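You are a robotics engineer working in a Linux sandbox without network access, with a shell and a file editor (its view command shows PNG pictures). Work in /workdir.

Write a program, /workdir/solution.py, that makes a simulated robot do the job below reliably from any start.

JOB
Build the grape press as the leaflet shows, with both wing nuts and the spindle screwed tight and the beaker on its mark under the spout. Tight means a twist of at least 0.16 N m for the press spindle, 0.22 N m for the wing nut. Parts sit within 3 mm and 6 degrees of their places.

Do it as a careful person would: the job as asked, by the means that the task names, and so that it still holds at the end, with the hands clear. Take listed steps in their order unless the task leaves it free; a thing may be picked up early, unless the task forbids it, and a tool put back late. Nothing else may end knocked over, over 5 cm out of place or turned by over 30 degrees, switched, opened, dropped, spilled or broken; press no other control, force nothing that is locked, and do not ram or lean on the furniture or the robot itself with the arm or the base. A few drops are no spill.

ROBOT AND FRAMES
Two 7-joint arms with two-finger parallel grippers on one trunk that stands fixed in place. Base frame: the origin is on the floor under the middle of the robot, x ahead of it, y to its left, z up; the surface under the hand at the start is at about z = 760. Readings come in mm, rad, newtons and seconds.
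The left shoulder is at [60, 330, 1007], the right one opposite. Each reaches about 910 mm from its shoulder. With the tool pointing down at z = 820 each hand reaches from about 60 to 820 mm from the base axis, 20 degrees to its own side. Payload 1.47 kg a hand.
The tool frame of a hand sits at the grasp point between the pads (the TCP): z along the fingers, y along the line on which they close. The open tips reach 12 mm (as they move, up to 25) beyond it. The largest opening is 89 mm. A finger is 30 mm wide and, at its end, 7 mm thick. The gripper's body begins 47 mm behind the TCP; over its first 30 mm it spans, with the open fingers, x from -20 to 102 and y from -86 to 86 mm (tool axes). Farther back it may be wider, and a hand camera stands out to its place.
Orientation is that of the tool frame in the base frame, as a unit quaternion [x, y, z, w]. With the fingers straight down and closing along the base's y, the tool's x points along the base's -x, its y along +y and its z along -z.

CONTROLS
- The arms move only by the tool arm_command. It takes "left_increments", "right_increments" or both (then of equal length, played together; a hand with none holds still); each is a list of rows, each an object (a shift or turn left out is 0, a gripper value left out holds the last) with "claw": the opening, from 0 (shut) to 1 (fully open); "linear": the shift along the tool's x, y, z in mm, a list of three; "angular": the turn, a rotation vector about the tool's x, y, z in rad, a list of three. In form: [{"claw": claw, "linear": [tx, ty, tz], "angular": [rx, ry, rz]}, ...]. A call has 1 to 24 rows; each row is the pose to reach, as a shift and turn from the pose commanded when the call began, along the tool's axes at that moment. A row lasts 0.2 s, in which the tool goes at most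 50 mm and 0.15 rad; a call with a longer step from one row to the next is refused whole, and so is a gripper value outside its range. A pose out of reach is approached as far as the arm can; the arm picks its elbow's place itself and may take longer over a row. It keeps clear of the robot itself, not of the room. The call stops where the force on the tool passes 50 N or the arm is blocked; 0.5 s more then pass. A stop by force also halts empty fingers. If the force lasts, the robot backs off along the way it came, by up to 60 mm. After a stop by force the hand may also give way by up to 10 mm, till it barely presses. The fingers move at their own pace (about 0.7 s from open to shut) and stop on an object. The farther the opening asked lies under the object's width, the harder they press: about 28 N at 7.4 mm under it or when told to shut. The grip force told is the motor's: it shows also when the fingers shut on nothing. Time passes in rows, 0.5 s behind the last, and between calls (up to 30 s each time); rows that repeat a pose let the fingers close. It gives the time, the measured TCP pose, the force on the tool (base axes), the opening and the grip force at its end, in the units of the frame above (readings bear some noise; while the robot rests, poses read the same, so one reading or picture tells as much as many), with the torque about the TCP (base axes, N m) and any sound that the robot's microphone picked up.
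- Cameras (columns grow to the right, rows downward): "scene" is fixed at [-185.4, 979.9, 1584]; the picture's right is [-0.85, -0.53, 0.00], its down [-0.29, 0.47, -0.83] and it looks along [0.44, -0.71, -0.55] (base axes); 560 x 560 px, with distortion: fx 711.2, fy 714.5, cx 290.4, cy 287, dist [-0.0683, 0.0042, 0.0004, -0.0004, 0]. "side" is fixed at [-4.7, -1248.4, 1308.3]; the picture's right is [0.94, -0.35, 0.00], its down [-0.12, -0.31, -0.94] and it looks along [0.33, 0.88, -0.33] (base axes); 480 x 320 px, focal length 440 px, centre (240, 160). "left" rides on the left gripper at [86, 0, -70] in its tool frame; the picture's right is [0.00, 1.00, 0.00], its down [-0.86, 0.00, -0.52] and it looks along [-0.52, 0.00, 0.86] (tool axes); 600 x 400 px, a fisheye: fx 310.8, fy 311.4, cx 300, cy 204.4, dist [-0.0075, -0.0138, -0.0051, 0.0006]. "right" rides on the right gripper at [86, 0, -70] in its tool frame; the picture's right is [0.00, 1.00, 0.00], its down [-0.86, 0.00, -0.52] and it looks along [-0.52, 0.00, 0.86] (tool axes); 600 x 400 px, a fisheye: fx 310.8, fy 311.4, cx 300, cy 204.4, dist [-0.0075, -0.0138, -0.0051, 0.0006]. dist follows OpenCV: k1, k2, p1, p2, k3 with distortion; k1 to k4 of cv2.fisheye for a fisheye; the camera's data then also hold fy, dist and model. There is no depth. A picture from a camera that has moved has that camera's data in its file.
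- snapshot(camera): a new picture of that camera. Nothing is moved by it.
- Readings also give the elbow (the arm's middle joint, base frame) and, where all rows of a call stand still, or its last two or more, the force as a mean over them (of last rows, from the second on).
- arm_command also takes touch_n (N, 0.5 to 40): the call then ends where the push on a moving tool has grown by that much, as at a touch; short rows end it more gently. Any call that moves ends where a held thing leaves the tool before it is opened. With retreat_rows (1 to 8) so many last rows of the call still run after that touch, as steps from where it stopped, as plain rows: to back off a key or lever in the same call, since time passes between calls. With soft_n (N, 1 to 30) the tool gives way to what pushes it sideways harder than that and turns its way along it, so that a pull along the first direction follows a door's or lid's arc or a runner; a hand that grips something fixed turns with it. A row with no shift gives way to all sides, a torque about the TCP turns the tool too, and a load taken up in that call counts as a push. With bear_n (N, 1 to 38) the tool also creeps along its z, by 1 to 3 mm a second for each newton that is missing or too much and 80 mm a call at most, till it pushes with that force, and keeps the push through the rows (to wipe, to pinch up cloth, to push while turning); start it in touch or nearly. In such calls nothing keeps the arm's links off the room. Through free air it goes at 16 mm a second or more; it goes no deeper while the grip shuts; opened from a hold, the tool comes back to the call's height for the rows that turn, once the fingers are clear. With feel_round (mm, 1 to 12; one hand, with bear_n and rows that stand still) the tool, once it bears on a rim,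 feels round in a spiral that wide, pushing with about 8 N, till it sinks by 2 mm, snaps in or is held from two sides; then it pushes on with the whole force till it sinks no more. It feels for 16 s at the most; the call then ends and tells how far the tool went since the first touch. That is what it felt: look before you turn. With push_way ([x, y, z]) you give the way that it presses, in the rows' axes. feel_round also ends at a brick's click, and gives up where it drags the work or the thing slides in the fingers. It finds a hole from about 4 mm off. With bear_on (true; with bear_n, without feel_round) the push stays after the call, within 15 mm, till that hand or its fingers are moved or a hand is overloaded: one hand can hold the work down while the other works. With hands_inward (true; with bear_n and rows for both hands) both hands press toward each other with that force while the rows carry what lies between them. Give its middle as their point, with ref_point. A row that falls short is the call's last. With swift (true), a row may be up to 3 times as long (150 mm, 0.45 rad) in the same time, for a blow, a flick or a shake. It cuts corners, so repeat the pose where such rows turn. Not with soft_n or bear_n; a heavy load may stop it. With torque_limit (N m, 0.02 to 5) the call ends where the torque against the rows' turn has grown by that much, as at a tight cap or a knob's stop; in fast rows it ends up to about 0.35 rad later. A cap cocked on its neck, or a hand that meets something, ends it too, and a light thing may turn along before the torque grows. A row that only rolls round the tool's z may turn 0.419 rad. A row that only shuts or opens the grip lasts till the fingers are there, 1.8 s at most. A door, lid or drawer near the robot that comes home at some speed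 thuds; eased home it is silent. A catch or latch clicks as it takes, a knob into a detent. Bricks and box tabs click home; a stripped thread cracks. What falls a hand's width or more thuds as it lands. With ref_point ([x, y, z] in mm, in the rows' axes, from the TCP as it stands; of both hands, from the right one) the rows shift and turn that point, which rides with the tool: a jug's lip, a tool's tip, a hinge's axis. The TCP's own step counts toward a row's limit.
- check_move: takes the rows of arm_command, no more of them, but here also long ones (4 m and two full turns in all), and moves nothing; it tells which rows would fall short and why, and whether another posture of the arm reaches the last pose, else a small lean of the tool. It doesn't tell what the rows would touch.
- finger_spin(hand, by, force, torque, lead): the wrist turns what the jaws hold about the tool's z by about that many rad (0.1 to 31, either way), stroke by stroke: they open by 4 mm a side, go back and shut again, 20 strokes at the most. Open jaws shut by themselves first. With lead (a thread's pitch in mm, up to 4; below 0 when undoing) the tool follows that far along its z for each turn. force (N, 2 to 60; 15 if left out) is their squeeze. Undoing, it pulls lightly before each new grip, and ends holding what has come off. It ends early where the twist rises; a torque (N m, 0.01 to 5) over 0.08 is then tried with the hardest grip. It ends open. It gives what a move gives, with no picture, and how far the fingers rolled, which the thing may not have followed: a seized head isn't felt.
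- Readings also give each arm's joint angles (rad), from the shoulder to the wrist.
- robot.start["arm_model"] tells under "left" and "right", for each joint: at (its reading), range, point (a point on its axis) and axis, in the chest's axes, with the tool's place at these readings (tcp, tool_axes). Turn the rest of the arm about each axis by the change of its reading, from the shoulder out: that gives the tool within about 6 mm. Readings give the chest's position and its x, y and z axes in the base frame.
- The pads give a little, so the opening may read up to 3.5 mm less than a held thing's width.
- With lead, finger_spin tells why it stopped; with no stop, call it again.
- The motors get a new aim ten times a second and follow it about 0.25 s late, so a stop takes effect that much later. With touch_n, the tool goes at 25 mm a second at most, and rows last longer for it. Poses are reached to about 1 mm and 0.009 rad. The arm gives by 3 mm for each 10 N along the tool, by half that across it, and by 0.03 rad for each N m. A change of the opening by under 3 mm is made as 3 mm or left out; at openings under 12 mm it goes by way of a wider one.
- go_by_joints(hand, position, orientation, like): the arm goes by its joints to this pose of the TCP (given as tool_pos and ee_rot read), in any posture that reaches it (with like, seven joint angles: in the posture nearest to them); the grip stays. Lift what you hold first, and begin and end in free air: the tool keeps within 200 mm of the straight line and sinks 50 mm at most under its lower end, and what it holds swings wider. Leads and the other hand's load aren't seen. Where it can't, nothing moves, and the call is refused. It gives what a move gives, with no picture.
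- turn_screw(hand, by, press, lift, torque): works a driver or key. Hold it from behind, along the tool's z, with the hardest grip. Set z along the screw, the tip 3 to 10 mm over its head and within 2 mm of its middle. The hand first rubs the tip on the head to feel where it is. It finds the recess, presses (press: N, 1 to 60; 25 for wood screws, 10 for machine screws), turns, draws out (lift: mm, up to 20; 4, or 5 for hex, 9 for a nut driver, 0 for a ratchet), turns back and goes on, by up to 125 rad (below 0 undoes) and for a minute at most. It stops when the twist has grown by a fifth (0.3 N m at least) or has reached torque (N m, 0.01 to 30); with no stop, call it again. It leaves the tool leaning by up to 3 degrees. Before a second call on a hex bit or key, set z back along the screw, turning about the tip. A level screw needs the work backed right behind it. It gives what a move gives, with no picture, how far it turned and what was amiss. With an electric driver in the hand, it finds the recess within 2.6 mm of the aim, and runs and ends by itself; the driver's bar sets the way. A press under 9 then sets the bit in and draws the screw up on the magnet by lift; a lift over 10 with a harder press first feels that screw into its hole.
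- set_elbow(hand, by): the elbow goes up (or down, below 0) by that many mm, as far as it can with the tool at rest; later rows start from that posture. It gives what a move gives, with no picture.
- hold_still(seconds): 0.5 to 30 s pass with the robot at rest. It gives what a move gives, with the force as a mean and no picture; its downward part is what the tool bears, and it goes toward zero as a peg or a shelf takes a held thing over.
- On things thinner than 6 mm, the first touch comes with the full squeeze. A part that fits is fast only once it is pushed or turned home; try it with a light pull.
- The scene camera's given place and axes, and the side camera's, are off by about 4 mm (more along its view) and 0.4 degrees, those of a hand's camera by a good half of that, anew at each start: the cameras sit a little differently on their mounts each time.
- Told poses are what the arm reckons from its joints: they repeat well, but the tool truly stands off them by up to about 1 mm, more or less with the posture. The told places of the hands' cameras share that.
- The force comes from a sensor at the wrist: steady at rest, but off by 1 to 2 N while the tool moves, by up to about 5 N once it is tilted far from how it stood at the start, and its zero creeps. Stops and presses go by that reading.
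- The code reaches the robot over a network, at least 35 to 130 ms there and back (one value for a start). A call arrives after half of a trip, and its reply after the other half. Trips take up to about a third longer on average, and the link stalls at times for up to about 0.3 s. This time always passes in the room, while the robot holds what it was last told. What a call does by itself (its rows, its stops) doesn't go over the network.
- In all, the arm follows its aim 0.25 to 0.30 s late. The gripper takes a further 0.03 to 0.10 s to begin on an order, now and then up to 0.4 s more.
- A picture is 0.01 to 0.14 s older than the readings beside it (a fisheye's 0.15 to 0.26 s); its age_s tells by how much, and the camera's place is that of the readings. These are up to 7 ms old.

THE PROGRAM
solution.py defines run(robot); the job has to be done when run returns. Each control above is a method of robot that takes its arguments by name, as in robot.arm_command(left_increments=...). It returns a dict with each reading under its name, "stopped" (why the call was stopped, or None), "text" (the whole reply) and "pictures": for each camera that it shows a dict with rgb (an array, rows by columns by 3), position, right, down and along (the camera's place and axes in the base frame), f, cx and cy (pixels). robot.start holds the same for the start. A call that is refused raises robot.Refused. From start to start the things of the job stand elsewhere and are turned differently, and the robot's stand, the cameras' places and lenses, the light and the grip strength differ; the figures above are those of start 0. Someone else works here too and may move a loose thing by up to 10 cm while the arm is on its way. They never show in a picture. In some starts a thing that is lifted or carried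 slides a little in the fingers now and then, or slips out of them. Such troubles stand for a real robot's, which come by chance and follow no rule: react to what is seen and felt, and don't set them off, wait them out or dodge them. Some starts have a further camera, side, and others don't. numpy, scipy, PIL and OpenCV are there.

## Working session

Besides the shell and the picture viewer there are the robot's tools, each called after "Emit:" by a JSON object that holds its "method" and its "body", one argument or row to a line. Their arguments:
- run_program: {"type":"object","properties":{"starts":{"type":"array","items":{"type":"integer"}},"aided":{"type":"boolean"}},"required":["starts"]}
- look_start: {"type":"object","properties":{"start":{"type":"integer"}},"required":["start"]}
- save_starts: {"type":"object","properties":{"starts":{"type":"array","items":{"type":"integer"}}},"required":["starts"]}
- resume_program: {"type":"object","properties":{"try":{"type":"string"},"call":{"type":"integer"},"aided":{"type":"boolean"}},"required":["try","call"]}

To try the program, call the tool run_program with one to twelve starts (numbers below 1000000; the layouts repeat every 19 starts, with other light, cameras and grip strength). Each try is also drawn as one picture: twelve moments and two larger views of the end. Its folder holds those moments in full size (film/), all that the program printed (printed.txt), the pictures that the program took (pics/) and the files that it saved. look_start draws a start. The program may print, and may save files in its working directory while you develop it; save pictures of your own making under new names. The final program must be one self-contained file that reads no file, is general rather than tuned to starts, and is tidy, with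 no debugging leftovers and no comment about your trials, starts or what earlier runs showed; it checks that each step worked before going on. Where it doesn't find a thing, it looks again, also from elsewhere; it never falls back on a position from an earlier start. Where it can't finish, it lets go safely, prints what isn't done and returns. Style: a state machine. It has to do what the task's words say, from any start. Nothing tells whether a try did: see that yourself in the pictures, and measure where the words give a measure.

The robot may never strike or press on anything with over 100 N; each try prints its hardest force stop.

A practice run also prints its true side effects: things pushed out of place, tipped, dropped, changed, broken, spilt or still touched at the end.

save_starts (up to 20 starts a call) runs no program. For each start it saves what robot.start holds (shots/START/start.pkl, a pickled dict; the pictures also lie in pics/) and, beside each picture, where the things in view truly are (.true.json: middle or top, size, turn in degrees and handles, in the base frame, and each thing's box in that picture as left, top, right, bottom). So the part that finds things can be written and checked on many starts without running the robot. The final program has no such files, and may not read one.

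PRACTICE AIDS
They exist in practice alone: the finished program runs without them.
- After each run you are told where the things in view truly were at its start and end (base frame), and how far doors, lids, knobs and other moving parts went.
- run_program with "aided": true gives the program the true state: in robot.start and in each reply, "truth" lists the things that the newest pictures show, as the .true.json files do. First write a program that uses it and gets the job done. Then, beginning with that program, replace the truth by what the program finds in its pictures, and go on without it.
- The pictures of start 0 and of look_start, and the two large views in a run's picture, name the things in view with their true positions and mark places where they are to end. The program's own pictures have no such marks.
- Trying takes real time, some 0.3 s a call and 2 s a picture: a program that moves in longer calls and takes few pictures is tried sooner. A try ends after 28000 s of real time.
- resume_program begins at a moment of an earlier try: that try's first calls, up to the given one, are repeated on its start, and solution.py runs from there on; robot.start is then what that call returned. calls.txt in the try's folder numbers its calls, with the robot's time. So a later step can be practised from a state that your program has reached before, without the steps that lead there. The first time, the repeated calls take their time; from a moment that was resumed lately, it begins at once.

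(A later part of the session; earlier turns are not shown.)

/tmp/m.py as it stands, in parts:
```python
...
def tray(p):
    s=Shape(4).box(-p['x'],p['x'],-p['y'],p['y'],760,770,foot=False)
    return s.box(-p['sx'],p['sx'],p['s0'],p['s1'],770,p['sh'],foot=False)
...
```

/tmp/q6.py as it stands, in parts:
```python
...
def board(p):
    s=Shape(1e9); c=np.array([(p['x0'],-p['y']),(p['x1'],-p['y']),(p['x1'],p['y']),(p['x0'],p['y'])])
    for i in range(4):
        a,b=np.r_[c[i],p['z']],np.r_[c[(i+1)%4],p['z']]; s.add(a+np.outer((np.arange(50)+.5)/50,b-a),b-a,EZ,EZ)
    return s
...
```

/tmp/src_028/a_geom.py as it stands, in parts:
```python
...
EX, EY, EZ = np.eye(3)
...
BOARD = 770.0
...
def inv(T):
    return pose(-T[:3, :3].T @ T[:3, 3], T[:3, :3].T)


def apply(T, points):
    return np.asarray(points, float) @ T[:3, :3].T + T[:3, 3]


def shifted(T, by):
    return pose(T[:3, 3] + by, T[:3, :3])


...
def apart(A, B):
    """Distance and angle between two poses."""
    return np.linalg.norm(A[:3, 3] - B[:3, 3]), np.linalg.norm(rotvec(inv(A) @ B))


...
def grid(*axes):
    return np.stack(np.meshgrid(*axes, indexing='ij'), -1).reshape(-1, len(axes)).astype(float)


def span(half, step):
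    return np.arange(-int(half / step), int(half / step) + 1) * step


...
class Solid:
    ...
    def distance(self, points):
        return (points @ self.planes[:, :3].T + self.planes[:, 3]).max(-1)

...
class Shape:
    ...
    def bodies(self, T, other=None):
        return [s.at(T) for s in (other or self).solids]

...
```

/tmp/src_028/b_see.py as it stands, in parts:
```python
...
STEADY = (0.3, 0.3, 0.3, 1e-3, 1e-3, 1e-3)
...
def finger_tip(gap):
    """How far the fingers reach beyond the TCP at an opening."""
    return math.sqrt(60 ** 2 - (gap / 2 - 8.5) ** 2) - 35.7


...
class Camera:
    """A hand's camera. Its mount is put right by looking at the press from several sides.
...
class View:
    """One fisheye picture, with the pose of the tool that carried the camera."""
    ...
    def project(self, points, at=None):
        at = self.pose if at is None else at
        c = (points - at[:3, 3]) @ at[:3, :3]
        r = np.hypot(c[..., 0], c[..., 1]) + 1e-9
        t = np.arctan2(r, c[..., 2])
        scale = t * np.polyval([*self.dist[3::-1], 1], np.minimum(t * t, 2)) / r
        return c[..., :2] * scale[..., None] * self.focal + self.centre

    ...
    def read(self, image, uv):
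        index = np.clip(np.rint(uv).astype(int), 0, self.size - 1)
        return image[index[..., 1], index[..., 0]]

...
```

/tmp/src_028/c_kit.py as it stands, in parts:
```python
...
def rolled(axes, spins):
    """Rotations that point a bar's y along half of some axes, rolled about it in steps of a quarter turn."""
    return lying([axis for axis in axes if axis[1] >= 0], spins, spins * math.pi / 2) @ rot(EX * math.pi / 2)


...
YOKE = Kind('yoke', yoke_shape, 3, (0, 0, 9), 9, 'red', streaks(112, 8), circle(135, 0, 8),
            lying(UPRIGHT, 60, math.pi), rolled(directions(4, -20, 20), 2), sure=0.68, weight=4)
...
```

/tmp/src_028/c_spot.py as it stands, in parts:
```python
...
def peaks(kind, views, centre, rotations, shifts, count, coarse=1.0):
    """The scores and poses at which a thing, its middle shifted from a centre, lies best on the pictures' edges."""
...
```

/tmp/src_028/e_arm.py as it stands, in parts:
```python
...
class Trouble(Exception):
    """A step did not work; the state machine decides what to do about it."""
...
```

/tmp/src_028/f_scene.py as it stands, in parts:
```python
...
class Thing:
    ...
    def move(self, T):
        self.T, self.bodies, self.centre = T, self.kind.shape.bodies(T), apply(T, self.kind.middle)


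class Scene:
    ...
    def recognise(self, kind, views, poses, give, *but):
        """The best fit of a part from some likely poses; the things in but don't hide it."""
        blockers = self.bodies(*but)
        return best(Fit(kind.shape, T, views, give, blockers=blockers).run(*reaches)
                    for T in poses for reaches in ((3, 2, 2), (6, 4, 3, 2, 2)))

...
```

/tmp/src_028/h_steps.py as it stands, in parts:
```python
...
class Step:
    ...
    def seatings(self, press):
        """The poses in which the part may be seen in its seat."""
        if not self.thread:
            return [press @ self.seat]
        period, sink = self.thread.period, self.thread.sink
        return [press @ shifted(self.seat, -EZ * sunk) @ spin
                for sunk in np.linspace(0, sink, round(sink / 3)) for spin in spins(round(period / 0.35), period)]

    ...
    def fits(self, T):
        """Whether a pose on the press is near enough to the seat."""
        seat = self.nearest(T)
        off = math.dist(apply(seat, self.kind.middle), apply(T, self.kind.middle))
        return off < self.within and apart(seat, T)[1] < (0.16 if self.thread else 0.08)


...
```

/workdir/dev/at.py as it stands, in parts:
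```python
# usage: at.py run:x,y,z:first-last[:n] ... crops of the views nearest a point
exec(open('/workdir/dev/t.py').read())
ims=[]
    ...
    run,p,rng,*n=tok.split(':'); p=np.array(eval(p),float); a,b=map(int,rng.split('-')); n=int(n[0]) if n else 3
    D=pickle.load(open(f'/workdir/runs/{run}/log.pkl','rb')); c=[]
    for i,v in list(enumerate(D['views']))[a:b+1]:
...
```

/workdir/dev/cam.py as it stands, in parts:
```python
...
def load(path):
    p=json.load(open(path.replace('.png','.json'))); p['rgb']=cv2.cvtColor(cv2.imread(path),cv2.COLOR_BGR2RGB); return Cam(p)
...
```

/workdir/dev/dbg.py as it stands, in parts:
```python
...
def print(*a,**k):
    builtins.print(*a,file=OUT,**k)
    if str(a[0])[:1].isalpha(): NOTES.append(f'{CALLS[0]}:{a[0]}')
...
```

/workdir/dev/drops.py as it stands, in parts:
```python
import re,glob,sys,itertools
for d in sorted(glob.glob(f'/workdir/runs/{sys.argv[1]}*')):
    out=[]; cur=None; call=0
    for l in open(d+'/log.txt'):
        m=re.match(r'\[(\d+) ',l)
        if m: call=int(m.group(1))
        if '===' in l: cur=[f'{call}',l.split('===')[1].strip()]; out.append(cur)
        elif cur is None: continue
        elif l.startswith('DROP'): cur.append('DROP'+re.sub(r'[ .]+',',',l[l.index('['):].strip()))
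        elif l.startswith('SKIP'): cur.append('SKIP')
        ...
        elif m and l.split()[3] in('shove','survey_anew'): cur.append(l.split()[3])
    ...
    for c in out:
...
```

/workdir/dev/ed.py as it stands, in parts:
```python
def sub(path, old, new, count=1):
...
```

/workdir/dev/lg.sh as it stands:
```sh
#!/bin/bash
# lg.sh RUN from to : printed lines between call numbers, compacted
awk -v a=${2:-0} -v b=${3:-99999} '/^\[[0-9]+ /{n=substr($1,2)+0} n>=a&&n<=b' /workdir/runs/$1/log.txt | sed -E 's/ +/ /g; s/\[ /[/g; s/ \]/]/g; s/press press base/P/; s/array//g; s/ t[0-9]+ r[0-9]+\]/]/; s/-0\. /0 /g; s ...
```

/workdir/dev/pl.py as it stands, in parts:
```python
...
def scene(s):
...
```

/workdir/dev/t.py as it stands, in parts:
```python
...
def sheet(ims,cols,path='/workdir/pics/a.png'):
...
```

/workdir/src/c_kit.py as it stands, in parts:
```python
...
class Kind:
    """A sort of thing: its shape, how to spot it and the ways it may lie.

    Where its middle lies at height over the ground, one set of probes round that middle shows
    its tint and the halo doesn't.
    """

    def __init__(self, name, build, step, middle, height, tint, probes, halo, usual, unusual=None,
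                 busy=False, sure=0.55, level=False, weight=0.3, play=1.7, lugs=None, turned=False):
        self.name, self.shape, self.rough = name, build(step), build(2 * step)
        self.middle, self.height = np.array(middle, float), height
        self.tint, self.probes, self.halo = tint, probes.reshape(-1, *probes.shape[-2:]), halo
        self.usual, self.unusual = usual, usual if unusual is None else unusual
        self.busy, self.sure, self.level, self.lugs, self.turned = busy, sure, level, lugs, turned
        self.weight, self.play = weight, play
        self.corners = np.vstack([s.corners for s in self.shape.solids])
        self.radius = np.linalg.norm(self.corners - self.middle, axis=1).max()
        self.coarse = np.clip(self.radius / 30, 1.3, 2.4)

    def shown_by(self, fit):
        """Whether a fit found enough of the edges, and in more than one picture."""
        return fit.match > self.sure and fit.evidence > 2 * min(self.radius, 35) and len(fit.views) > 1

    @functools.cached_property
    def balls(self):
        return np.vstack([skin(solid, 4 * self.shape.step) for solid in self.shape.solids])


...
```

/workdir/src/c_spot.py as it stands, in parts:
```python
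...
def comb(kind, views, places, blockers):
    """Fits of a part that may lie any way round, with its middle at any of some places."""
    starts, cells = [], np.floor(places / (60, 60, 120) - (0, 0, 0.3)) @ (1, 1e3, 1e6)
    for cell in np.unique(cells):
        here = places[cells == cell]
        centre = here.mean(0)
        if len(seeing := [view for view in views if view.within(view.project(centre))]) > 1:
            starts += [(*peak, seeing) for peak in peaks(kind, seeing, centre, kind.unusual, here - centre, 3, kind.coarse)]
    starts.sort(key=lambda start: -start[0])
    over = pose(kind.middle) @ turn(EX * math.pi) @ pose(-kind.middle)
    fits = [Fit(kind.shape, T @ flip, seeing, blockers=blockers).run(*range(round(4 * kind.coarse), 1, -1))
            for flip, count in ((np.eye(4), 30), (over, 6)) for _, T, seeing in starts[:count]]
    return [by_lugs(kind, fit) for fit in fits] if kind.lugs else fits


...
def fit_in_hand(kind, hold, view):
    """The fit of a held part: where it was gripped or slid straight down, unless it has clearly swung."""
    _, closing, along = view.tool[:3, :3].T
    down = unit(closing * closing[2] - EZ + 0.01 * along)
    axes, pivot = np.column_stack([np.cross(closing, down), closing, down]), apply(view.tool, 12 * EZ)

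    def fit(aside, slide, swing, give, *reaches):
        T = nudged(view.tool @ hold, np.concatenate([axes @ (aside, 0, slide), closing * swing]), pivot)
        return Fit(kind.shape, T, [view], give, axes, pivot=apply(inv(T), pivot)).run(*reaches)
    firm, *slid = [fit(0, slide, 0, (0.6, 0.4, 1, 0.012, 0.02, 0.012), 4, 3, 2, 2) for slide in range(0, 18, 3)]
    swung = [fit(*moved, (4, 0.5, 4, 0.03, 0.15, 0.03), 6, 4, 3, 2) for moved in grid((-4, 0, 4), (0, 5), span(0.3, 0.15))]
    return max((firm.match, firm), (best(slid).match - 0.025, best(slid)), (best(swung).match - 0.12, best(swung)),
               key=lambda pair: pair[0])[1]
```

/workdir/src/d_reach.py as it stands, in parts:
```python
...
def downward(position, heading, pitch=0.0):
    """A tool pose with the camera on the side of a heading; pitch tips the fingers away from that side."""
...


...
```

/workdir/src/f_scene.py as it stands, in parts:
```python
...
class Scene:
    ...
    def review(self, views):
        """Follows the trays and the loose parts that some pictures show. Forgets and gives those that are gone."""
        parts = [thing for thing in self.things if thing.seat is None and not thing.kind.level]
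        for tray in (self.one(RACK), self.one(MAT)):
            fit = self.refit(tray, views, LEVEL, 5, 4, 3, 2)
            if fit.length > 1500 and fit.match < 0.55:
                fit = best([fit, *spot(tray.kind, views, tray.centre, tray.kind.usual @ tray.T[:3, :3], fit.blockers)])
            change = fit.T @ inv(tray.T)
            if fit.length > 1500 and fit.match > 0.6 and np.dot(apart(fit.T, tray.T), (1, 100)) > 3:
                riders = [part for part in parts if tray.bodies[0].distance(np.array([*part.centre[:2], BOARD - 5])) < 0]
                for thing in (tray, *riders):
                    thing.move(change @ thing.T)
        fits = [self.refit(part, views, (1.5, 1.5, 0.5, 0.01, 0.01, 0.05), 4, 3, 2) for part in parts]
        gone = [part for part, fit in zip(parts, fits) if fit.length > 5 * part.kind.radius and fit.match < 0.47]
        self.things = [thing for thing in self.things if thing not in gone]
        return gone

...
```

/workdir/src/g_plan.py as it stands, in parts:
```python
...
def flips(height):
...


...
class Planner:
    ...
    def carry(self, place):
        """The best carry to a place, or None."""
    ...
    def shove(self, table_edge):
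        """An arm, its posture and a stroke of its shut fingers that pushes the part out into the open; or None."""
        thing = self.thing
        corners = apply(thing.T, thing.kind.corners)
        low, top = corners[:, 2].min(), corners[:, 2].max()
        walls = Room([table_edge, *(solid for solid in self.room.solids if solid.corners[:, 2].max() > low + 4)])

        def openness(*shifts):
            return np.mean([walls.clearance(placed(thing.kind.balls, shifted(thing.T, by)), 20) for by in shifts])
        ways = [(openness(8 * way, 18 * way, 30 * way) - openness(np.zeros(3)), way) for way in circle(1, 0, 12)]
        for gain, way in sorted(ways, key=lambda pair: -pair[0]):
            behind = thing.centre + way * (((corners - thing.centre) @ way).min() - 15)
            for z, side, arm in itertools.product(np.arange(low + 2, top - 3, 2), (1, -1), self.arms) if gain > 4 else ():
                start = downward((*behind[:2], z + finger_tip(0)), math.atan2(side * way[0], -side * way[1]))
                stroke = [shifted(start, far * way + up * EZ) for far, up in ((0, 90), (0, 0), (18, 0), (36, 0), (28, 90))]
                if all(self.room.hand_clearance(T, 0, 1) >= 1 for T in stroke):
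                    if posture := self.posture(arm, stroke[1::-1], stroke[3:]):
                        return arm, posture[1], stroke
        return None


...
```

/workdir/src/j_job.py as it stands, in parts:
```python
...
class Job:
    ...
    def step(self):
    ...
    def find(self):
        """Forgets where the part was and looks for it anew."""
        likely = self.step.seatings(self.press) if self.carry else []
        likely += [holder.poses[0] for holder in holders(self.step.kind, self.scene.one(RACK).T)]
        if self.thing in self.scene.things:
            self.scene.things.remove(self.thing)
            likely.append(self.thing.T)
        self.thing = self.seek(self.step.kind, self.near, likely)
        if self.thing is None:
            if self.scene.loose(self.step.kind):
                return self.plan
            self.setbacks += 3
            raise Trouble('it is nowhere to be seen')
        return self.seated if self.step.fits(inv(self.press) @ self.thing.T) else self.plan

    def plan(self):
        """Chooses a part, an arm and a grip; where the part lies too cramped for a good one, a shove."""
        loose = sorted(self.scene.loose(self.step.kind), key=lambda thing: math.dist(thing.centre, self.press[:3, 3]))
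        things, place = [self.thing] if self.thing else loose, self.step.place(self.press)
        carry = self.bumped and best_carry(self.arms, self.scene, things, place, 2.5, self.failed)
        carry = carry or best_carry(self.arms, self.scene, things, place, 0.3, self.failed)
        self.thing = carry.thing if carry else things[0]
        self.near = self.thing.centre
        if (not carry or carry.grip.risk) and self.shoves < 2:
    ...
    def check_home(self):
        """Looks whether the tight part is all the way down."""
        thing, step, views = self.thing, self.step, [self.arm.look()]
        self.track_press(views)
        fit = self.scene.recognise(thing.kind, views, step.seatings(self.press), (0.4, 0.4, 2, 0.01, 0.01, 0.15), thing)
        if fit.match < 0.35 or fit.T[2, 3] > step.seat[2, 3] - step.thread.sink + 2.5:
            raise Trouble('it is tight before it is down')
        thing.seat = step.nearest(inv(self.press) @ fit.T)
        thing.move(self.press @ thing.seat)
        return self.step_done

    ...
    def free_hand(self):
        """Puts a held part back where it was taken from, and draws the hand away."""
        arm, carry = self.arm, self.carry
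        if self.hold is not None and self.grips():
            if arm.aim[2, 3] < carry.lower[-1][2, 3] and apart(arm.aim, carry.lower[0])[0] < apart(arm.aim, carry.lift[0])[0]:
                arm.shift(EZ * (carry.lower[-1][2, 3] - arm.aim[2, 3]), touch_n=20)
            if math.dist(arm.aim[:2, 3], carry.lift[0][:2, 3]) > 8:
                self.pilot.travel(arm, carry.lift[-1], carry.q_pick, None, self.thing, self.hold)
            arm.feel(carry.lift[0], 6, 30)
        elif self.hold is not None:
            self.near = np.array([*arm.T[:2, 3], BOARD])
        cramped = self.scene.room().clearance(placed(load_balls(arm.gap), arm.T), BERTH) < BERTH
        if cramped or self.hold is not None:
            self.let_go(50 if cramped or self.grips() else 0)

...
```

Emit:
{"method": "resume_program", "body": {
  "try": "028_start108",
  "call": 445,
  "aided": true
}}

```text
start 108: the program ran to its end; ended at 2518 s after 983 calls; force stops 0; side effects: none; picture: runs/029_start108/film.png
truly, at the start (base frame, mm): grape press base middle [423.0, -120.0, 862.0], turned -90.0 degrees; oak stave middle [278.0, 274.0, 808.0], turned -90.0 degrees; oak stave middle [278.0, 222.0, 808.0], turned -90.0 degrees; oak stave middle [278.0, 170.0, 808.0], turned -90.0 degrees; oak stave middle [278.0, 118.0, 808.0], turned -90.0 degrees; oak stave middle [278.0, 66.0, 808.0], turned -90.0 degrees; oak stave middle [333.0, 274.0, 808.0], turned -90.0 degrees; oak stave middle [333.0, 222.0, 808.0], turned -90.0 degrees; oak stave middle [333.0, 170.0, 808.0], turned -90.0 degrees; oak stave middle [333.0, 118.0, 808.0], turned -90.0 degrees; oak stave middle [333.0, 66.0, 808.0], turned -90.0 degrees; pressing plunger middle [493.0, 240.0, 808.0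], turned -90.0 degrees; press yoke middle [393.0, 170.0, 779.0], turned -90.0 degrees; lower hoop middle [325.0, -372.0, 778.0], turned -90.0 degrees; top ring middle [481.0, -372.0, 779.0], turned -90.0 degrees; juice beaker middle [488.0, -511.0, 790.0], turned -90.0 degrees
truly, at the end (base frame, mm): grape press base middle [424.0, -122.0, 862.0], turned -91.0 degrees; oak stave middle [398.0, -122.0, 856.0], turned 89.0 degrees; oak stave middle [409.0, -88.0, 856.0], turned -127.0 degrees; oak stave middle [437.0, -69.0, 856.0], turned 18.0 degrees; oak stave middle [472.0, -69.0, 856.0], turned -18.0 degrees; oak stave middle [499.0, -90.0, 856.0], turned -55.0 degrees; oak stave middle [409.0, -155.0, 856.0], turned 125.0 degrees; oak stave middle [436.0, -175.0, 856.0], turned 161.0 degrees; oak stave middle [470.0, -176.0, 856.0], turned 17.0 degrees; oak stave middle [499.0, -155.0, 856.0], turned 53.0 degrees; oak stave middle [510.0, -123.0, 856.0], turned -91.0 degrees; pressing plunger middle [454.0, -122.0, 872.0], turned 174.0 degrees; press yoke middle [455.0, -123.0, 941.0], turned 89.0 degrees; lower hoop middle [454.0, -123.0, 842.0], turned 0.0 degrees; top ring middle [455.0, -123.0, 887.0], turned 179.0 degrees; juice beaker middle [488.0, -511.0, 790.0], turned -90.0 degrees
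1425:Not done: | 1428:TRUE staves(10) 0.9; beaker 156.4,-388.3,0.0; hoop 0.1,-0.8,0.0 -89d; plunger 0.1,0.2,0.0; ring 1.1,-0.7,-0.5 -90d; yoke 1.1,-0.7,0.0 | 1428:END calls 1428 t2517 real 2305 cpu 139 left 2
```

```bash
cd /workdir; bash dev/lg.sh 029_start108 445 560 | cut -c1-250; python3 dev/drops.py 029 600; grep -n -B1 -A14 '\] screw' runs/029_start108/log.txt | grep -A40 -m1 -n 'gap51' | cut -c1-150 | head -50
```

```text
[445] find  | rec yoke v[0, 1, 2] m0.20 e-419 d[-5. 2.3 -1.3 -1.3 -0.6 1.3] | closely yoke v[0, 1, 2] 14.5s (0.82, 877, ([380.3, 109.9, 784.3]), ([-1. , -0.03, -0.])) | rec yoke v[3, 4, 5] m0.85 e846 d[0 -0.1 0.1 0 0.2 -0.]
[465] plan  | right w18 c1.56/0.10 30>51 PERCH [380. 110. 786.]
[465] approach  | rec yoke v[6] m0.80 e167 d[-0.3 0 -0.1 0 0 -0.]
[469] grasp  | feel free [-0.7 -0.2 0.3] F[-1.2 -0.6 0.3] | shut 18.1 F[-0.5 -0.3 0.4]
[474] transport  | refused 476 go_by_joints it found no way there; nothing moved | refused 479 go_by_joints it found no way there; nothing moved | refused 481 go_by_joints it found no way there; nothing moved
[485] align  | hand yoke v7 m0.82 d[-1.1 0.2 3.2 -0.1 1.7 0.]
[487] seat  | feel free [-0.3 -0.3 1.] F[0.2 2. -0.3]
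[491] release 
[493] find  | rec yoke v[8, 9, 10] m0.24 e-379 d[-2.1 -3.8 -2.9 2. 9.4 0.4] | closely yoke v[8, 9, 10] 13.8s (0.85, 1048, ([328.7, -374.6, 778.5]), ([-0.01, 0 , 1.])) | rec yoke v[11, 12, 13] m0.86 e1078 d[0.2 0.1 0 0 0.3 0.1]
[514] plan  | left w30 c0.70/0.24 15>15 final [329. -375. 779.]
[514] approach  | rec yoke v[14] m0.63 e104 d[0.1 -0.9 -0.2 0 0 -0.]
[520] grasp  | feel free [0.1 0.5 -0.3] F[-0.2 -0.4 0.4] | feel touch [0.3 0.6 1.6] F[-0.3 -0.5 0.9] | shut 30.0 F[-0.5 -0.5 2.6]
[526] transport 
[527] align  | hand yoke v15 m0.69 d[-0.5 0.1 0.3 0 -0.2 0.2] | P v[15] m0.61 e293 d[-0.1 -1.4 0.1 0 0.1 -0.2]
[529] seat  | feel touch [-1.2 -0.6 18.1] F[-0.8 -2.6 -8.9] | feel touch [1.1 0.5 14.4] F[-2.4 -0.2 -4.6] | feel touch [0. 0.3 13.8] F[-1.5 0.1 -4.1]
[535] release 
[537] check  | P v[16] m0.57 e418 d[-1. 0.4 0 0 0.1 -0.2] | rec yoke v[16] m0.46 e29 d[-0.4 0.9 1. 1.7 0.1 -0.6] | P v[17, 18, 19] m0.56 e1465 d[-0.9 1.1 -0.5 0.1 0 0.3] | rec yoke v[17, 18, 19] m0.74 e873 d[-0.4 2. -1. 6.3 -0.2 0.1] |yoke, check: it
[549] recover 
[549] find  | gone wing nut [418. -556. 769.] | closely wing nut v[20, 21, 22] 5.6s None | rec yoke v[20, 21, 22] m0.75 e901 d[-0.1 1.5 -1.4 6.3 0.7 0.1]
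[558] plan  | right w30 c0.07/0.06 6>0 final [454. -121. 950.]
[558] approach  | rec yoke v[23] m0.68 e133 d[0 2.4 0.3 0 0 0.]
08 last 1423
    842 16 spindle 842lw52f !screw:thread does not *14
38:234-    stroke True z984.2 roll 1.92 F[ 0.7 -1.1  3.4] M-0.02 gap51.4
39-235-    shut 51.4 F[ 0.  -0.1  3. ]
40-236-    stroke True z984.4 roll 1.91 F[ 0.3 -0.5  5.3] M-0.01 gap51.4
41-237-    shut 51.4 F[ 0.4 -0.4  0.9]
42-238-    stroke True z984.1 roll 1.92 F[-1.9  1.3  4.1] M0.00 gap51.4
43-239-    shut 51.4 F[ 0.3 -0.4  0.7]
44-240-    stroke True z984.0 roll 1.92 F[ 0.1 -0.6  3.3] M-0.02 gap51.4
45-241-    shut 51.4 F[ 0.2 -0.4  0.7]
46-242-    stroke True z984.4 roll 1.92 F[-0.9 -0.3  3.2] M-0.02 gap51.4
47-243-spindle, screw: the thread does not take
48-244-[891 t1486 r1251] recover 
49-245-[893 t1488 r1251] find 
50-246-    rec spindle v[51, 52, 53] m0.77 e194 d[ 1.5  0.3  0.9 -1.3 -4.6 -8.5]
51---
52-251-    feel free [-0.3 -0.3 -0.1] F[ 0.3 -0.6  1.1]
53-252:[910 t1509 r1264] screw 
54-253-    shut 51.4 F[0.  0.  0.8]
55-254-    stroke True z983.0 roll 1.92 F[ 0.8 -0.1  0.6] M-0.03 gap51.4
56-255-    shut 51.1 F[-0.1 -0.2  0.5]
57-256-    stroke True z983.7 roll 1.91 F[-0.5  0.   3.4] M-0.01 gap51.1
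58-257-    shut 51.4 F[ 0.2 -0.3  0.8]
59-258-    stroke True z983.7 roll 1.91 F[ 1.5 -0.4  2.8] M-0.02 gap51.4
60-259-    shut 51.4 F[ 0.1 -0.3  0.6]
61-260-    stroke True z983.6 roll 1.92 F[-1.5  0.7  4. ] M-0.02 gap51.4
62-261-spindle, screw: the thread does not take
63-262-[926 t1551 r1300] recover 
64-263-[928 t1552 r1300] find 
65-264-    rec spindle v[55, 56, 57] m0.75 e180 d[ 0.2 -1.1 -1.1  0.1 -4.5  1.1]
66-265-[938 t1566 r1309] seated 
67-266-[938 t1566 r1309] take_head 
68---
69-269-    feel free [ 0.3  0.3 -0.2] F[ 0.2 -0.5  0.6]
70-270:[945 t1579 r1314] screw 
71-271-    shut 51.4 F[ 0.4 -0.4  0.6]
72-272-    stroke True z983.0 roll 1.92 F[0.  0.3 0.4] M-0.02 gap51.4
73-273-    shut 51.4 F[ 0.4 -0.3  0.8]
74-274-    stroke True z984.5 roll 1.92 F[0.6 1.5 5.5] M-0.01 gap51.4
75-275-    shut 51.4 F[ 0.2 -0.1  0.8]
76-276-    stroke True z984.3 roll 1.92 F[1.4 0.2 3.6] M-0.01 gap51.4
77-277-    shut 51.4 F[ 0.4 -0.1  0.7]
78-278-    stroke True z983.8 roll 1.91 F[0.1 0.6 3.8] M0.00 gap51.4
```

```bash
cd /workdir; cat > /tmp/y5.py <<'E'
exec(open('/workdir/dev/t.py').read())
rows=[]
for run,limit in (('029_start108',None),('028_start109',None),('028_start110',None),('026_start86',None)):
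    D=pickle.load(open(f'/workdir/runs/{run}/log.pkl','rb'))
    def V(n):
        v=D['views'][n]; c=Camera(STEADY); c.mount=v['mount']; p=dict(v['picture']); p['rgb']=cv2.imdecode(p['rgb'],1); return View(p,c,v['tool'],v['gap'])
    got=[]
    for f in D['fits']:
        if f[1]=='yoke' and f[0] in('rec','hand') and abs(f[4][2,2])>0.95 and len(f[2])==1:
            got.append((f[2][0],f[4]))
    ims=[]
    for n,T in got[-6:]:
        v=V(n); ys,xs=np.meshgrid(np.arange(-15,15,0.115),np.arange(-15,15,0.115)); z=18 if T[2,2]>0 else 0
        P=apply(T,np.column_stack([xs.ravel(),ys.ravel(),np.full(xs.size,z)])); uv=v.project(P).reshape(*xs.shape,2).astype(np.float32)
        im=cv2.remap((255*(v.rgb/255.)**0.45).astype(np.uint8),uv[...,0],uv[...,1],cv2.INTER_CUBIC); cv2.putText(im,f'{run} {n}',(4,16),0,0.5,(255,255,255),1); ims.append(im)
    rows+=ims+[ims[0]*0]*(6-len(ims)); del D
sheet(rows,6)
E
OPENBLAS_NUM_THREADS=1 timeout -s INT 200 python3 /tmp/y5.py
```

```text
(no output)
```

View /workdir/pics/a.png

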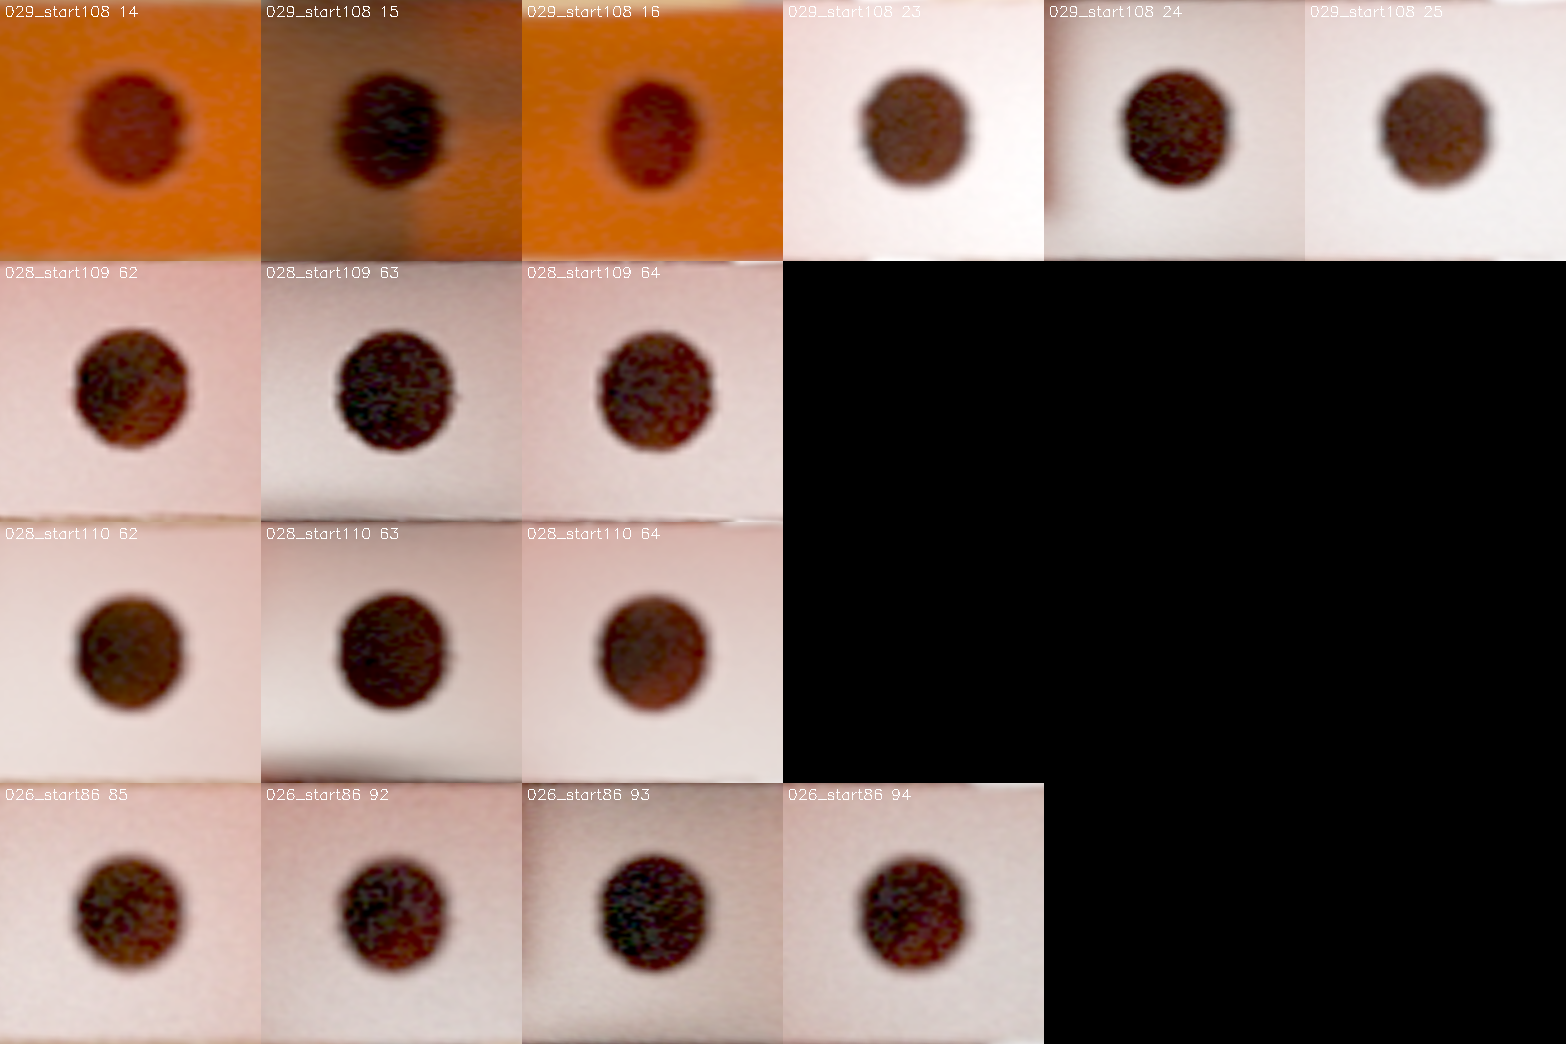

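```bash
cd /workdir; cat > /tmp/y6.py <<'E'
import pickle,numpy as np
D=pickle.load(open('/workdir/runs/028_start108/log.pkl','rb'))
for c,n,k,r in D['trace']:
    if 440<=c<=445: print(c,n,r['right_tool_pos'],r['right_ee_rot'],r['right_finger_gap'],r['time'])
print(D['ck'][445]['near'])
E
python3 /tmp/y6.py; bash dev/lg.sh 026_start82 619 790 | cut -c1-330 | grep 'find\|plan\|DROP\|shove'; bash dev/lg.sh 024_start59 1570 1600 | cut -c1-300
```

```text
440 arm_command [392.7, 170.3, 798.1] [-0.706, 0.708, 0.002, 0.001] 40.0 707.9
441 arm_command [393.0, 170.3, 798.3] [-0.706, 0.708, 0.002, 0.001] 30.0 708.9
442 arm_command [392.8, 170.0, 818.3] [-0.706, 0.708, 0.002, 0.0] 30.0 710.5
443 arm_command [351.7, 78.3, 880.2] [-0.706, 0.708, 0.007, 0.001] 0.0 712.4
444 arm_command [351.3, 78.2, 879.9] [-0.706, 0.708, 0.007, 0.001] 40.0 713.6
445 arm_command [351.3, 78.2, 879.8] [-0.706, 0.708, 0.007, 0.001] 40.0 714.4
[351.7  78.3 770. ]
[619] plan  | left w30 c0.39/0.23 0>0 final [493. 220. 779.]
[624] grasp  | feel free [0.6 0.7 0.1] F[0.4 -0.3 0.5] | shut 29.9 F[0.3 -0.6 0.7] | load [0.1 0.3 -3.4] |DROP yoke u0.54 [-10. 238. 1007.] | ! 632 ['heard: thud'] | shut 0.0 F[0.3 -0.1 0.3] |yoke, transport: injected
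[635] find  | rec yoke v[102, 103, 104] m0.16 e-533 d[-4.5 6.3 -3.5 -1.6 19.5 1.1] | closely yoke v[102, 103, 104] 16.7s (0.91, 991, ([507.8, 183.5, 777.4]), ([0.03, 0 , -1.])) | rec yoke v[105, 106, 107] m0.86 e916 d[-0.2 0.2 0.3 -0.1 -0.3 -0.]
[654] plan  | left w70 c3.95/0.14 15>15 PERCH [508. 184. 779.]
[675] find  | rec yoke v[110, 111, 112] m0.26 e-297 d[-0.8 0.2 -0.6 0.7 -2.9 3.7] | closely yoke v[110, 111, 112] 17.8s (0.9, 1021, ([402.2, -300.1, 778.1]), ([0.01, 0 , -1.])) | rec yoke v[113, 114, 115] m0.92 e1065 d[0 0 -0.2 -0.1 0.2 -0.]
[696] plan  | right w70 c3.37/0.05 0>0 PERCH [402. -300. 779.]
[715] find  | rec yoke v[118, 119, 120] m0.26 e-342 d[1.2 0 -0.7 2.5 -0.8 3.8] | closely yoke v[118, 119, 120] 15.0s (0.9, 1061, ([403.7, -300.3, 777.8]), ([-0.01, -0.02, -1.])) | rec yoke v[121, 122, 123] m0.91 e1068 d[0. -0.2 0.2 0.1 0 -0.]
[735] plan 
[735] shove  | shut 0.0 F[0.3 -0.4 0.4] | feel free [-0.8 -0.3 0.1] F[0.5 -0.7 0.4]
[745] find  | rec yoke v[124, 125, 126] m0.57 e355 d[-0.3 5.3 -2.8 1. -0.1 -1.9] | closely yoke v[124, 125, 126] 17.9s (0.96, 1115, ([436.7, -302.1, 777.4]), ([0. , -0.01, 1.])) | rec yoke v[127, 128, 129] m0.90 e1011 d[0. 0.1 0.4 -0.5 0.2 0.1]
[766] plan  | right w30 c0.29/0.23 0>0 final [437. -302. 779.]

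[1570] seated 
[1570] next_step === 13 yoke
[1570] plan  | right w30 c0.29/0.23 0>0 final [392. 220. 779.]
[1570] approach  | rec yoke v[353] m0.04 e-164 d[-1.5 -0.5 0 0 0 0.] |yoke, approach: it is not where it was
[1578] recover 
[1578] find  | rec yoke v[354, 355, 356] m0.06 e-799 d[1.7 0 1.5 -1.1 -2.6 -1.1] | search yoke v[354, 355, 356] {'unusual': False} 2.2s [(([325.9, 239.4, 778.8]), ([0., 0., 1.]), 39)]
[1589] plan  | right w72 c4.48/0.37 30>30 PERCH [326. 239. 779.]
[1589] approach  | rec yoke v[357] m0.79 e186 d[-0.6 0.4 -0.1 0 0. 0.]
[1593] grasp  | feel touch [5.9 -3.6 12.8] F[-0.7 -0.8 0.7] |yoke, grasp: the fingers met something
[1596] recover 
[1598] find  | refused 1607 go_by_joints it found no way there; nothing moved | refused 1609 go_by_joints it found no way there; nothing moved | refused 1611 go_by_joints it found no way there; nothing moved | rec yoke v[358, 359, 360] m0.85 e882 d[0.6 -0.6 -1.4 0.1 0 -0.]
```

```bash
cd /workdir; cat > /tmp/e2.py <<'E'
exec(open('/workdir/dev/ed.py').read())
sub('j_',"""            raise Trouble('it is nowhere to be seen')
        return self.seated if self.step.fits(inv(self.press) @ self.thing.T) else self.plan
""","""            raise Trouble('it is nowhere to be seen')
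        if self.step.kind is YOKE:
            self.tell_top()
        return self.seated if self.step.fits(inv(self.press) @ self.thing.T) else self.plan

    def tell_top(self):
        \"\"\"The yoke's two faces look alike. Its top is taken to face up, or else the way that it has rolled.\"\"\"
        yoke = self.thing
        if yoke.T[:3, 2] @ (*(yoke.centre - self.near)[:2], 200) < -8:
            yoke.move(yoke.T @ flips(18)[1])
""")
sub('c_spot',"""            starts += [(*peak, seeing) for peak in peaks(kind, seeing, centre, kind.unusual, here - centre, 3, kind.coarse)]
""","""            found = peaks(kind, seeing, centre, kind.unusual, here - centre, 3, kind.coarse)
            starts += [(*peak, seeing) for peak in found]
""")
sub('c_spot',"""    swung = [fit(*moved, (4, 0.5, 4, 0.03, 0.15, 0.03), 6, 4, 3, 2) for moved in grid((-4, 0, 4), (0, 5), span(0.3, 0.15))]
""","""    swung = [fit(*moved, (4, 0.5, 4, 0.03, 0.15, 0.03), 6, 4, 3, 2)
             for moved in grid((-4, 0, 4), (0, 5), span(0.3, 0.15))]
""")
sub('f_',"""                riders = [part for part in parts if tray.bodies[0].distance(np.array([*part.centre[:2], BOARD - 5])) < 0]
""","""                board = tray.bodies[0]
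                riders = [part for part in parts if board.distance(np.array([*part.centre[:2], BOARD - 5])) < 0]
""")
sub('g_',"""        for gain, way in sorted(ways, key=lambda pair: -pair[0]):
            behind = thing.centre + way * (((corners - thing.centre) @ way).min() - 15)
            for z, side, arm in itertools.product(np.arange(low + 2, top - 3, 2), (1, -1), self.arms) if gain > 4 else ():
                start = downward((*behind[:2], z + finger_tip(0)), math.atan2(side * way[0], -side * way[1]))
                stroke = [shifted(start, far * way + up * EZ) for far, up in ((0, 90), (0, 0), (18, 0), (36, 0), (28, 90))]
""","""        for way in [way for gain, way in sorted(ways, key=lambda pair: -pair[0]) if gain > 4]:
            behind = thing.centre + way * (((corners - thing.centre) @ way).min() - 15)
            for z, side, arm in itertools.product(np.arange(low + 2, top - 3, 2), (1, -1), self.arms):
                start = downward((*behind[:2], z + finger_tip(0)), math.atan2(side * way[0], -side * way[1]))
                stroke = [shifted(start, far * way + up * EZ)
                          for far, up in ((0, 90), (0, 0), (18, 0), (36, 0), (28, 90))]
""")
sub('j_',"""            if arm.aim[2, 3] < carry.lower[-1][2, 3] and apart(arm.aim, carry.lower[0])[0] < apart(arm.aim, carry.lift[0])[0]:
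                arm.shift""","""            at_goal = apart(arm.aim, carry.lower[0])[0] < apart(arm.aim, carry.lift[0])[0]
            if at_goal and arm.aim[2, 3] < carry.lower[-1][2, 3]:
                arm.shift""")
sub('j_',"""        fit = self.scene.recognise(thing.kind, views, step.seatings(self.press), (0.4, 0.4, 2, 0.01, 0.01, 0.15), thing)
""","""        give = (0.4, 0.4, 2, 0.01, 0.01, 0.15)
        fit = self.scene.recognise(thing.kind, views, step.seatings(self.press), give, thing)
""")
sub('c_kit',"""    Where its middle lies at height over the ground, one set of probes round that middle shows
    its tint and the halo doesn't.
    \"\"\"
""","""    Where its middle lies at height over the ground, one set of probes round that middle shows
    its tint and the halo doesn't. usual and unusual are rotations in which to look for it, and sure
    is the share of its edges that has to be found. It may be busy (full of corners), level (always
    upright on the table) or turned (round about its z). weight is in N; play is how far apart
    the tries lie when it misses its hole.
    \"\"\"
""")
E
python3 /tmp/e2.py; awk 'length>120 {print FILENAME": "FNR}' src/*.py; cat src/a_geom.py
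```

```text
"""Builds the grape press: staves, hoop, ring, plunger, yoke, wing nuts, spindle, beaker.

Lengths are in mm, angles in rad, poses are 4 x 4 matrices in the robot's base frame.
"""
import contextlib
import copy
import functools
import itertools
import math

import cv2
import numpy as np
from scipy import sparse
from scipy.spatial import ConvexHull
from scipy.spatial.transform import Rotation

EX, EY, EZ = np.eye(3)
TABLE = 760.0
BOARD = 770.0


# ---------------------------------------------------------------- poses

def unit(v):
    v = np.asarray(v, float)
    return v / (np.linalg.norm(v, axis=-1, keepdims=True) + 1e-12)


def cross(a, b):
    return a[..., [1, 2, 0]] * b[..., [2, 0, 1]] - a[..., [2, 0, 1]] * b[..., [1, 2, 0]]


def rot(vector):
    return cv2.Rodrigues(np.asarray(vector, float))[0]


def rotvec(matrix):
    m = matrix
    axis = np.array([m[2, 1] - m[1, 2], m[0, 2] - m[2, 0], m[1, 0] - m[0, 1]]) / 2
    sine, cosine = math.sqrt(axis @ axis), (m[0, 0] + m[1, 1] + m[2, 2] - 1) / 2
    if cosine < -0.99:
        return Rotation.from_matrix(m[:3, :3]).as_rotvec()
    return axis * math.atan2(sine, cosine) / (sine + 1e-15)


def pose(position=(0, 0, 0), matrix=None):
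    out = np.eye(4)
    out[:3, 3] = position
    if matrix is not None:
        out[:3, :3] = matrix
    return out


def flat(x, y, z, yaw=0.0):
    return pose((x, y, z), rot(EZ * yaw))


def turn(vector):
    return pose(matrix=rot(vector))


def inv(T):
    return pose(-T[:3, :3].T @ T[:3, 3], T[:3, :3].T)


def apply(T, points):
    return np.asarray(points, float) @ T[:3, :3].T + T[:3, 3]


def shifted(T, by):
    return pose(T[:3, 3] + by, T[:3, :3])


def nudged(T, twist, about):
    """T, shifted by twist[:3] and turned by twist[3:] about a point."""
    return pose(about + twist[:3]) @ turn(twist[3:]) @ pose(-about) @ T


def yaw_of(T):
    return math.atan2(T[1, 0], T[0, 0])


def tilt_of(T):
    return math.acos(np.clip(T[2, 2], -1, 1))


def wrap(angle, period=2 * math.pi):
    return (angle + period / 2) % period - period / 2


def apart(A, B):
    """Distance and angle between two poses."""
    return np.linalg.norm(A[:3, 3] - B[:3, 3]), np.linalg.norm(rotvec(inv(A) @ B))


def frame(position, z, x):
    """The pose with this z axis whose x axis is nearest to x."""
    z = unit(z)
    y = unit(np.cross(z, x))
    return pose(position, np.column_stack([np.cross(y, z), y, z]))


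def between(A, B, share):
    return pose(A[:3, 3] + share * (B[:3, 3] - A[:3, 3]), A[:3, :3] @ rot(share * rotvec(inv(A) @ B)))


def grid(*axes):
    return np.stack(np.meshgrid(*axes, indexing='ij'), -1).reshape(-1, len(axes)).astype(float)


def span(half, step):
    return np.arange(-int(half / step), int(half / step) + 1) * step


def circle(radius, z=0.0, n=24, phase=0.0):
    a = phase + np.arange(n) * 2 * math.pi / n
    return np.column_stack([radius * np.cos(a), radius * np.sin(a), np.full(n, float(z))])


# ---------------------------------------------------------------- shapes

class Solid:
    """A convex body: its corners and its faces as half spaces."""

    def __init__(self, corners, planes=None):
        self.corners = np.asarray(corners, float)
        if planes is None:
            planes = ConvexHull(self.corners).equations
            planes = planes[np.unique(planes.round(4), axis=0, return_index=True)[1]]
        self.planes = planes
        self.centre = (self.corners.min(0) + self.corners.max(0)) / 2
        self.radius = np.linalg.norm(self.corners - self.centre, axis=1).max()

    def at(self, T):
        normals = self.planes[:, :3] @ T[:3, :3].T
        return Solid(apply(T, self.corners), np.column_stack([normals, self.planes[:, 3] - normals @ T[:3, 3]]))

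    def distance(self, points):
        return (points @ self.planes[:, :3].T + self.planes[:, 3]).max(-1)

    def hides(self, points, eye, grow=-0.4):
        """Which points lie behind this body as seen from the eye."""
        way = points - eye
        t = np.clip(way @ (self.centre - eye) / (way * way).sum(1), 0, 1)
        near = np.linalg.norm(eye + way * t[:, None] - self.centre, axis=1) < self.radius + max(grow, 0)
        if near.any():
            start = self.planes[:, :3] @ eye + self.planes[:, 3] - grow
            slope = way[near] @ self.planes[:, :3].T
            t = -start / np.where(np.abs(slope) < 1e-9, 1e-9, slope)
            enter = np.where(slope < -1e-9, t, 0).max(1)
            leave = np.where(slope > -1e-9, t, 1).min(1)
            near[near] = np.maximum(enter, 0) < np.minimum(leave, 1)
        return near


def block(x0, x1, y0, y1, z0, z1):
    return Solid(list(itertools.product((x0, x1), (y0, y1), (z0, z1))))


def drum(radius, z0, z1, top=None, n=16):
    return Solid(np.vstack([circle(radius, z0, n), circle(top or radius, z1, n)]))


def skin(solid, step, radius=0.0):
    """Balls spread over the surface of a convex solid."""
    points = []
    for corners in solid.corners[ConvexHull(solid.corners).simplices]:
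        n = math.ceil(2 * np.linalg.norm(corners - np.roll(corners, 1, 0), axis=1).max() / step)
        shares = grid(range(n + 1), range(n + 1))
        shares = shares[shares.sum(1) <= n] / n
        points.append(corners[0] + shares @ (corners[1:] - corners[0]))
    points = np.vstack([solid.corners, *points])
    points = points[np.unique(np.floor(points / step), axis=0, return_index=True)[1]]
    return np.column_stack([points, np.full(len(points), radius)])


class Shape:
    """What a thing looks like (points on its edges) and the room it takes (convex solids).

    An edge row holds: point, direction, the normals of the two faces that meet there, and
    whether the faces blend, so that the edge shows only as an outline.
    """

    def __init__(self, step=3.0):
        self.step = step
        self.edges = np.zeros((0, 13))
        self.solids = []

    def add(self, points, ways, n1, n2, smooth=False):
        points = np.atleast_2d(points)
        columns = [np.broadcast_to(unit(v), points.shape) for v in (ways, n1, n2)]
        rows = np.hstack([points, *columns, np.full((len(points), 1), float(smooth))])
        self.edges = np.vstack([self.edges, rows])
        return self

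    def line(self, a, b, n1=EZ, n2=EZ, smooth=False):
        a, b = np.array(a, float), np.array(b, float)
        n = max(2, round(np.linalg.norm(b - a) / self.step))
        return self.add(a + np.outer((np.arange(n) + 0.5) / n, b - a), b - a, n1, n2, smooth)

    def outline(self, corners):
        for a, b in zip(corners, np.roll(corners, -1, 0)):
            self.line(a, b)
        return self

    def rim(self, radius, z, up=1, out=1, at=(0, 0, 0)):
        """A circular edge between a level face (up: 1 or -1) and a wall (out: 1, -1, or 0 for none)."""
        radial = circle(1, 0, max(16, 4 * round(1.6 * radius / self.step)))
        wall = radial * out if out else EZ * up
        return self.add(radial * radius + EZ * z + at, np.cross(EZ, radial), EZ * up, wall)

    def wall(self, radius, z0, z1, top=None, at=(0, 0, 0), n=48):
        top = top or radius
        lean = EZ * (radius - top) / (z1 - z0)
        sides = [circle(1, 0, n, s * math.pi / n) + lean for s in (-1, 1)]
        low, high = circle(radius, z0, n) + at, circle(top, z1, n) + at
        count = max(2, round((z1 - z0) / self.step))
        for share in (np.arange(count) + 0.5) / count:
            self.add(low + share * (high - low), high - low, *sides, smooth=True)
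        return self

    def cylinder(self, radius, z0, z1, at=(0, 0, 0), ends=(True, True)):
        self.wall(radius, z0, z1, at=at)
        for z, up, wanted in zip((z0, z1), (-1, 1), ends):
            if wanted:
                self.rim(radius, z, up, at=at)
        return self.fill(drum(radius, z0, z1).at(pose(at)))

    def prism(self, corners, z0, z1, T=np.eye(4), foot=True):
        """A convex polygon (anticlockwise), drawn out along z and placed at T."""
        low, high = [np.column_stack([corners, np.full(len(corners), z)]) for z in (z0, z1)]
        normals = unit(np.cross(np.roll(low, -1, 0) - low, EZ))
        part = Shape(self.step)
        for i, normal in enumerate(normals):
            j = (i + 1) % len(low)
            part.line(high[i], high[j], EZ, normal).line(low[j], high[j], normal, normals[j])
            if foot:
                part.line(low[i], low[j], -EZ, normal)
        return self.join(part.fill(Solid(np.vstack([low, high]))), T)

    def box(self, x0, x1, y0, y1, z0, z1, foot=True):
        return self.prism([(x0, y0), (x1, y0), (x1, y1), (x0, y1)], z0, z1, foot=foot)

    def stack(self, *levels):
        """A convex body through rectangles, each given as half length, half width and height."""
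        rings = [np.array([(-x, -y, z), (x, -y, z), (x, y, z), (-x, y, z)]) for x, y, z in levels]
        sides = [unit(np.cross(np.roll(a, -1, 0) - a, b - a)) for a, b in zip(rings, rings[1:])]
        faces = [[-EZ] * 4, *sides, [EZ] * 4]
        for i in range(4):
            for k in range(len(rings)):
                self.line(rings[k][i], rings[k][(i + 1) % 4], faces[k][i], faces[k + 1][i])
            for k, side in enumerate(sides):
                self.line(rings[k][i], rings[k + 1][i], side[i], side[i - 1])
        return self.fill(Solid(np.vstack(rings)))

    def fill(self, *solids):
        self.solids += solids
        return self

    def join(self, other, T=np.eye(4)):
        rows = other.edges.copy()
        rows[:, :3] = apply(T, rows[:, :3])
        for i in (3, 6, 9):
            rows[:, i:i + 3] = rows[:, i:i + 3] @ T[:3, :3].T
        self.edges = np.vstack([self.edges, rows])
        return self.fill(*self.bodies(T, other))

    def bodies(self, T, other=None):
        return [s.at(T) for s in (other or self).solids]

    def facing(self, eyes):
        """For each eye (in the shape's own frame), which edge rows are turned towards it."""
        a, b = [eyes @ n.T - (n * self.edges[:, :3]).sum(1) for n in (self.edges[:, 6:9], self.edges[:, 9:12])]
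        return np.where(self.edges[:, 12] > 0, a * b < 0, np.maximum(a, b) > 4)

    def seen_from(self, eye):
        rows = self.edges[self.facing(eye)]
        for solid in self.solids:
            rows = rows[~solid.hides(rows[:, :3], eye)]
        return rows
```

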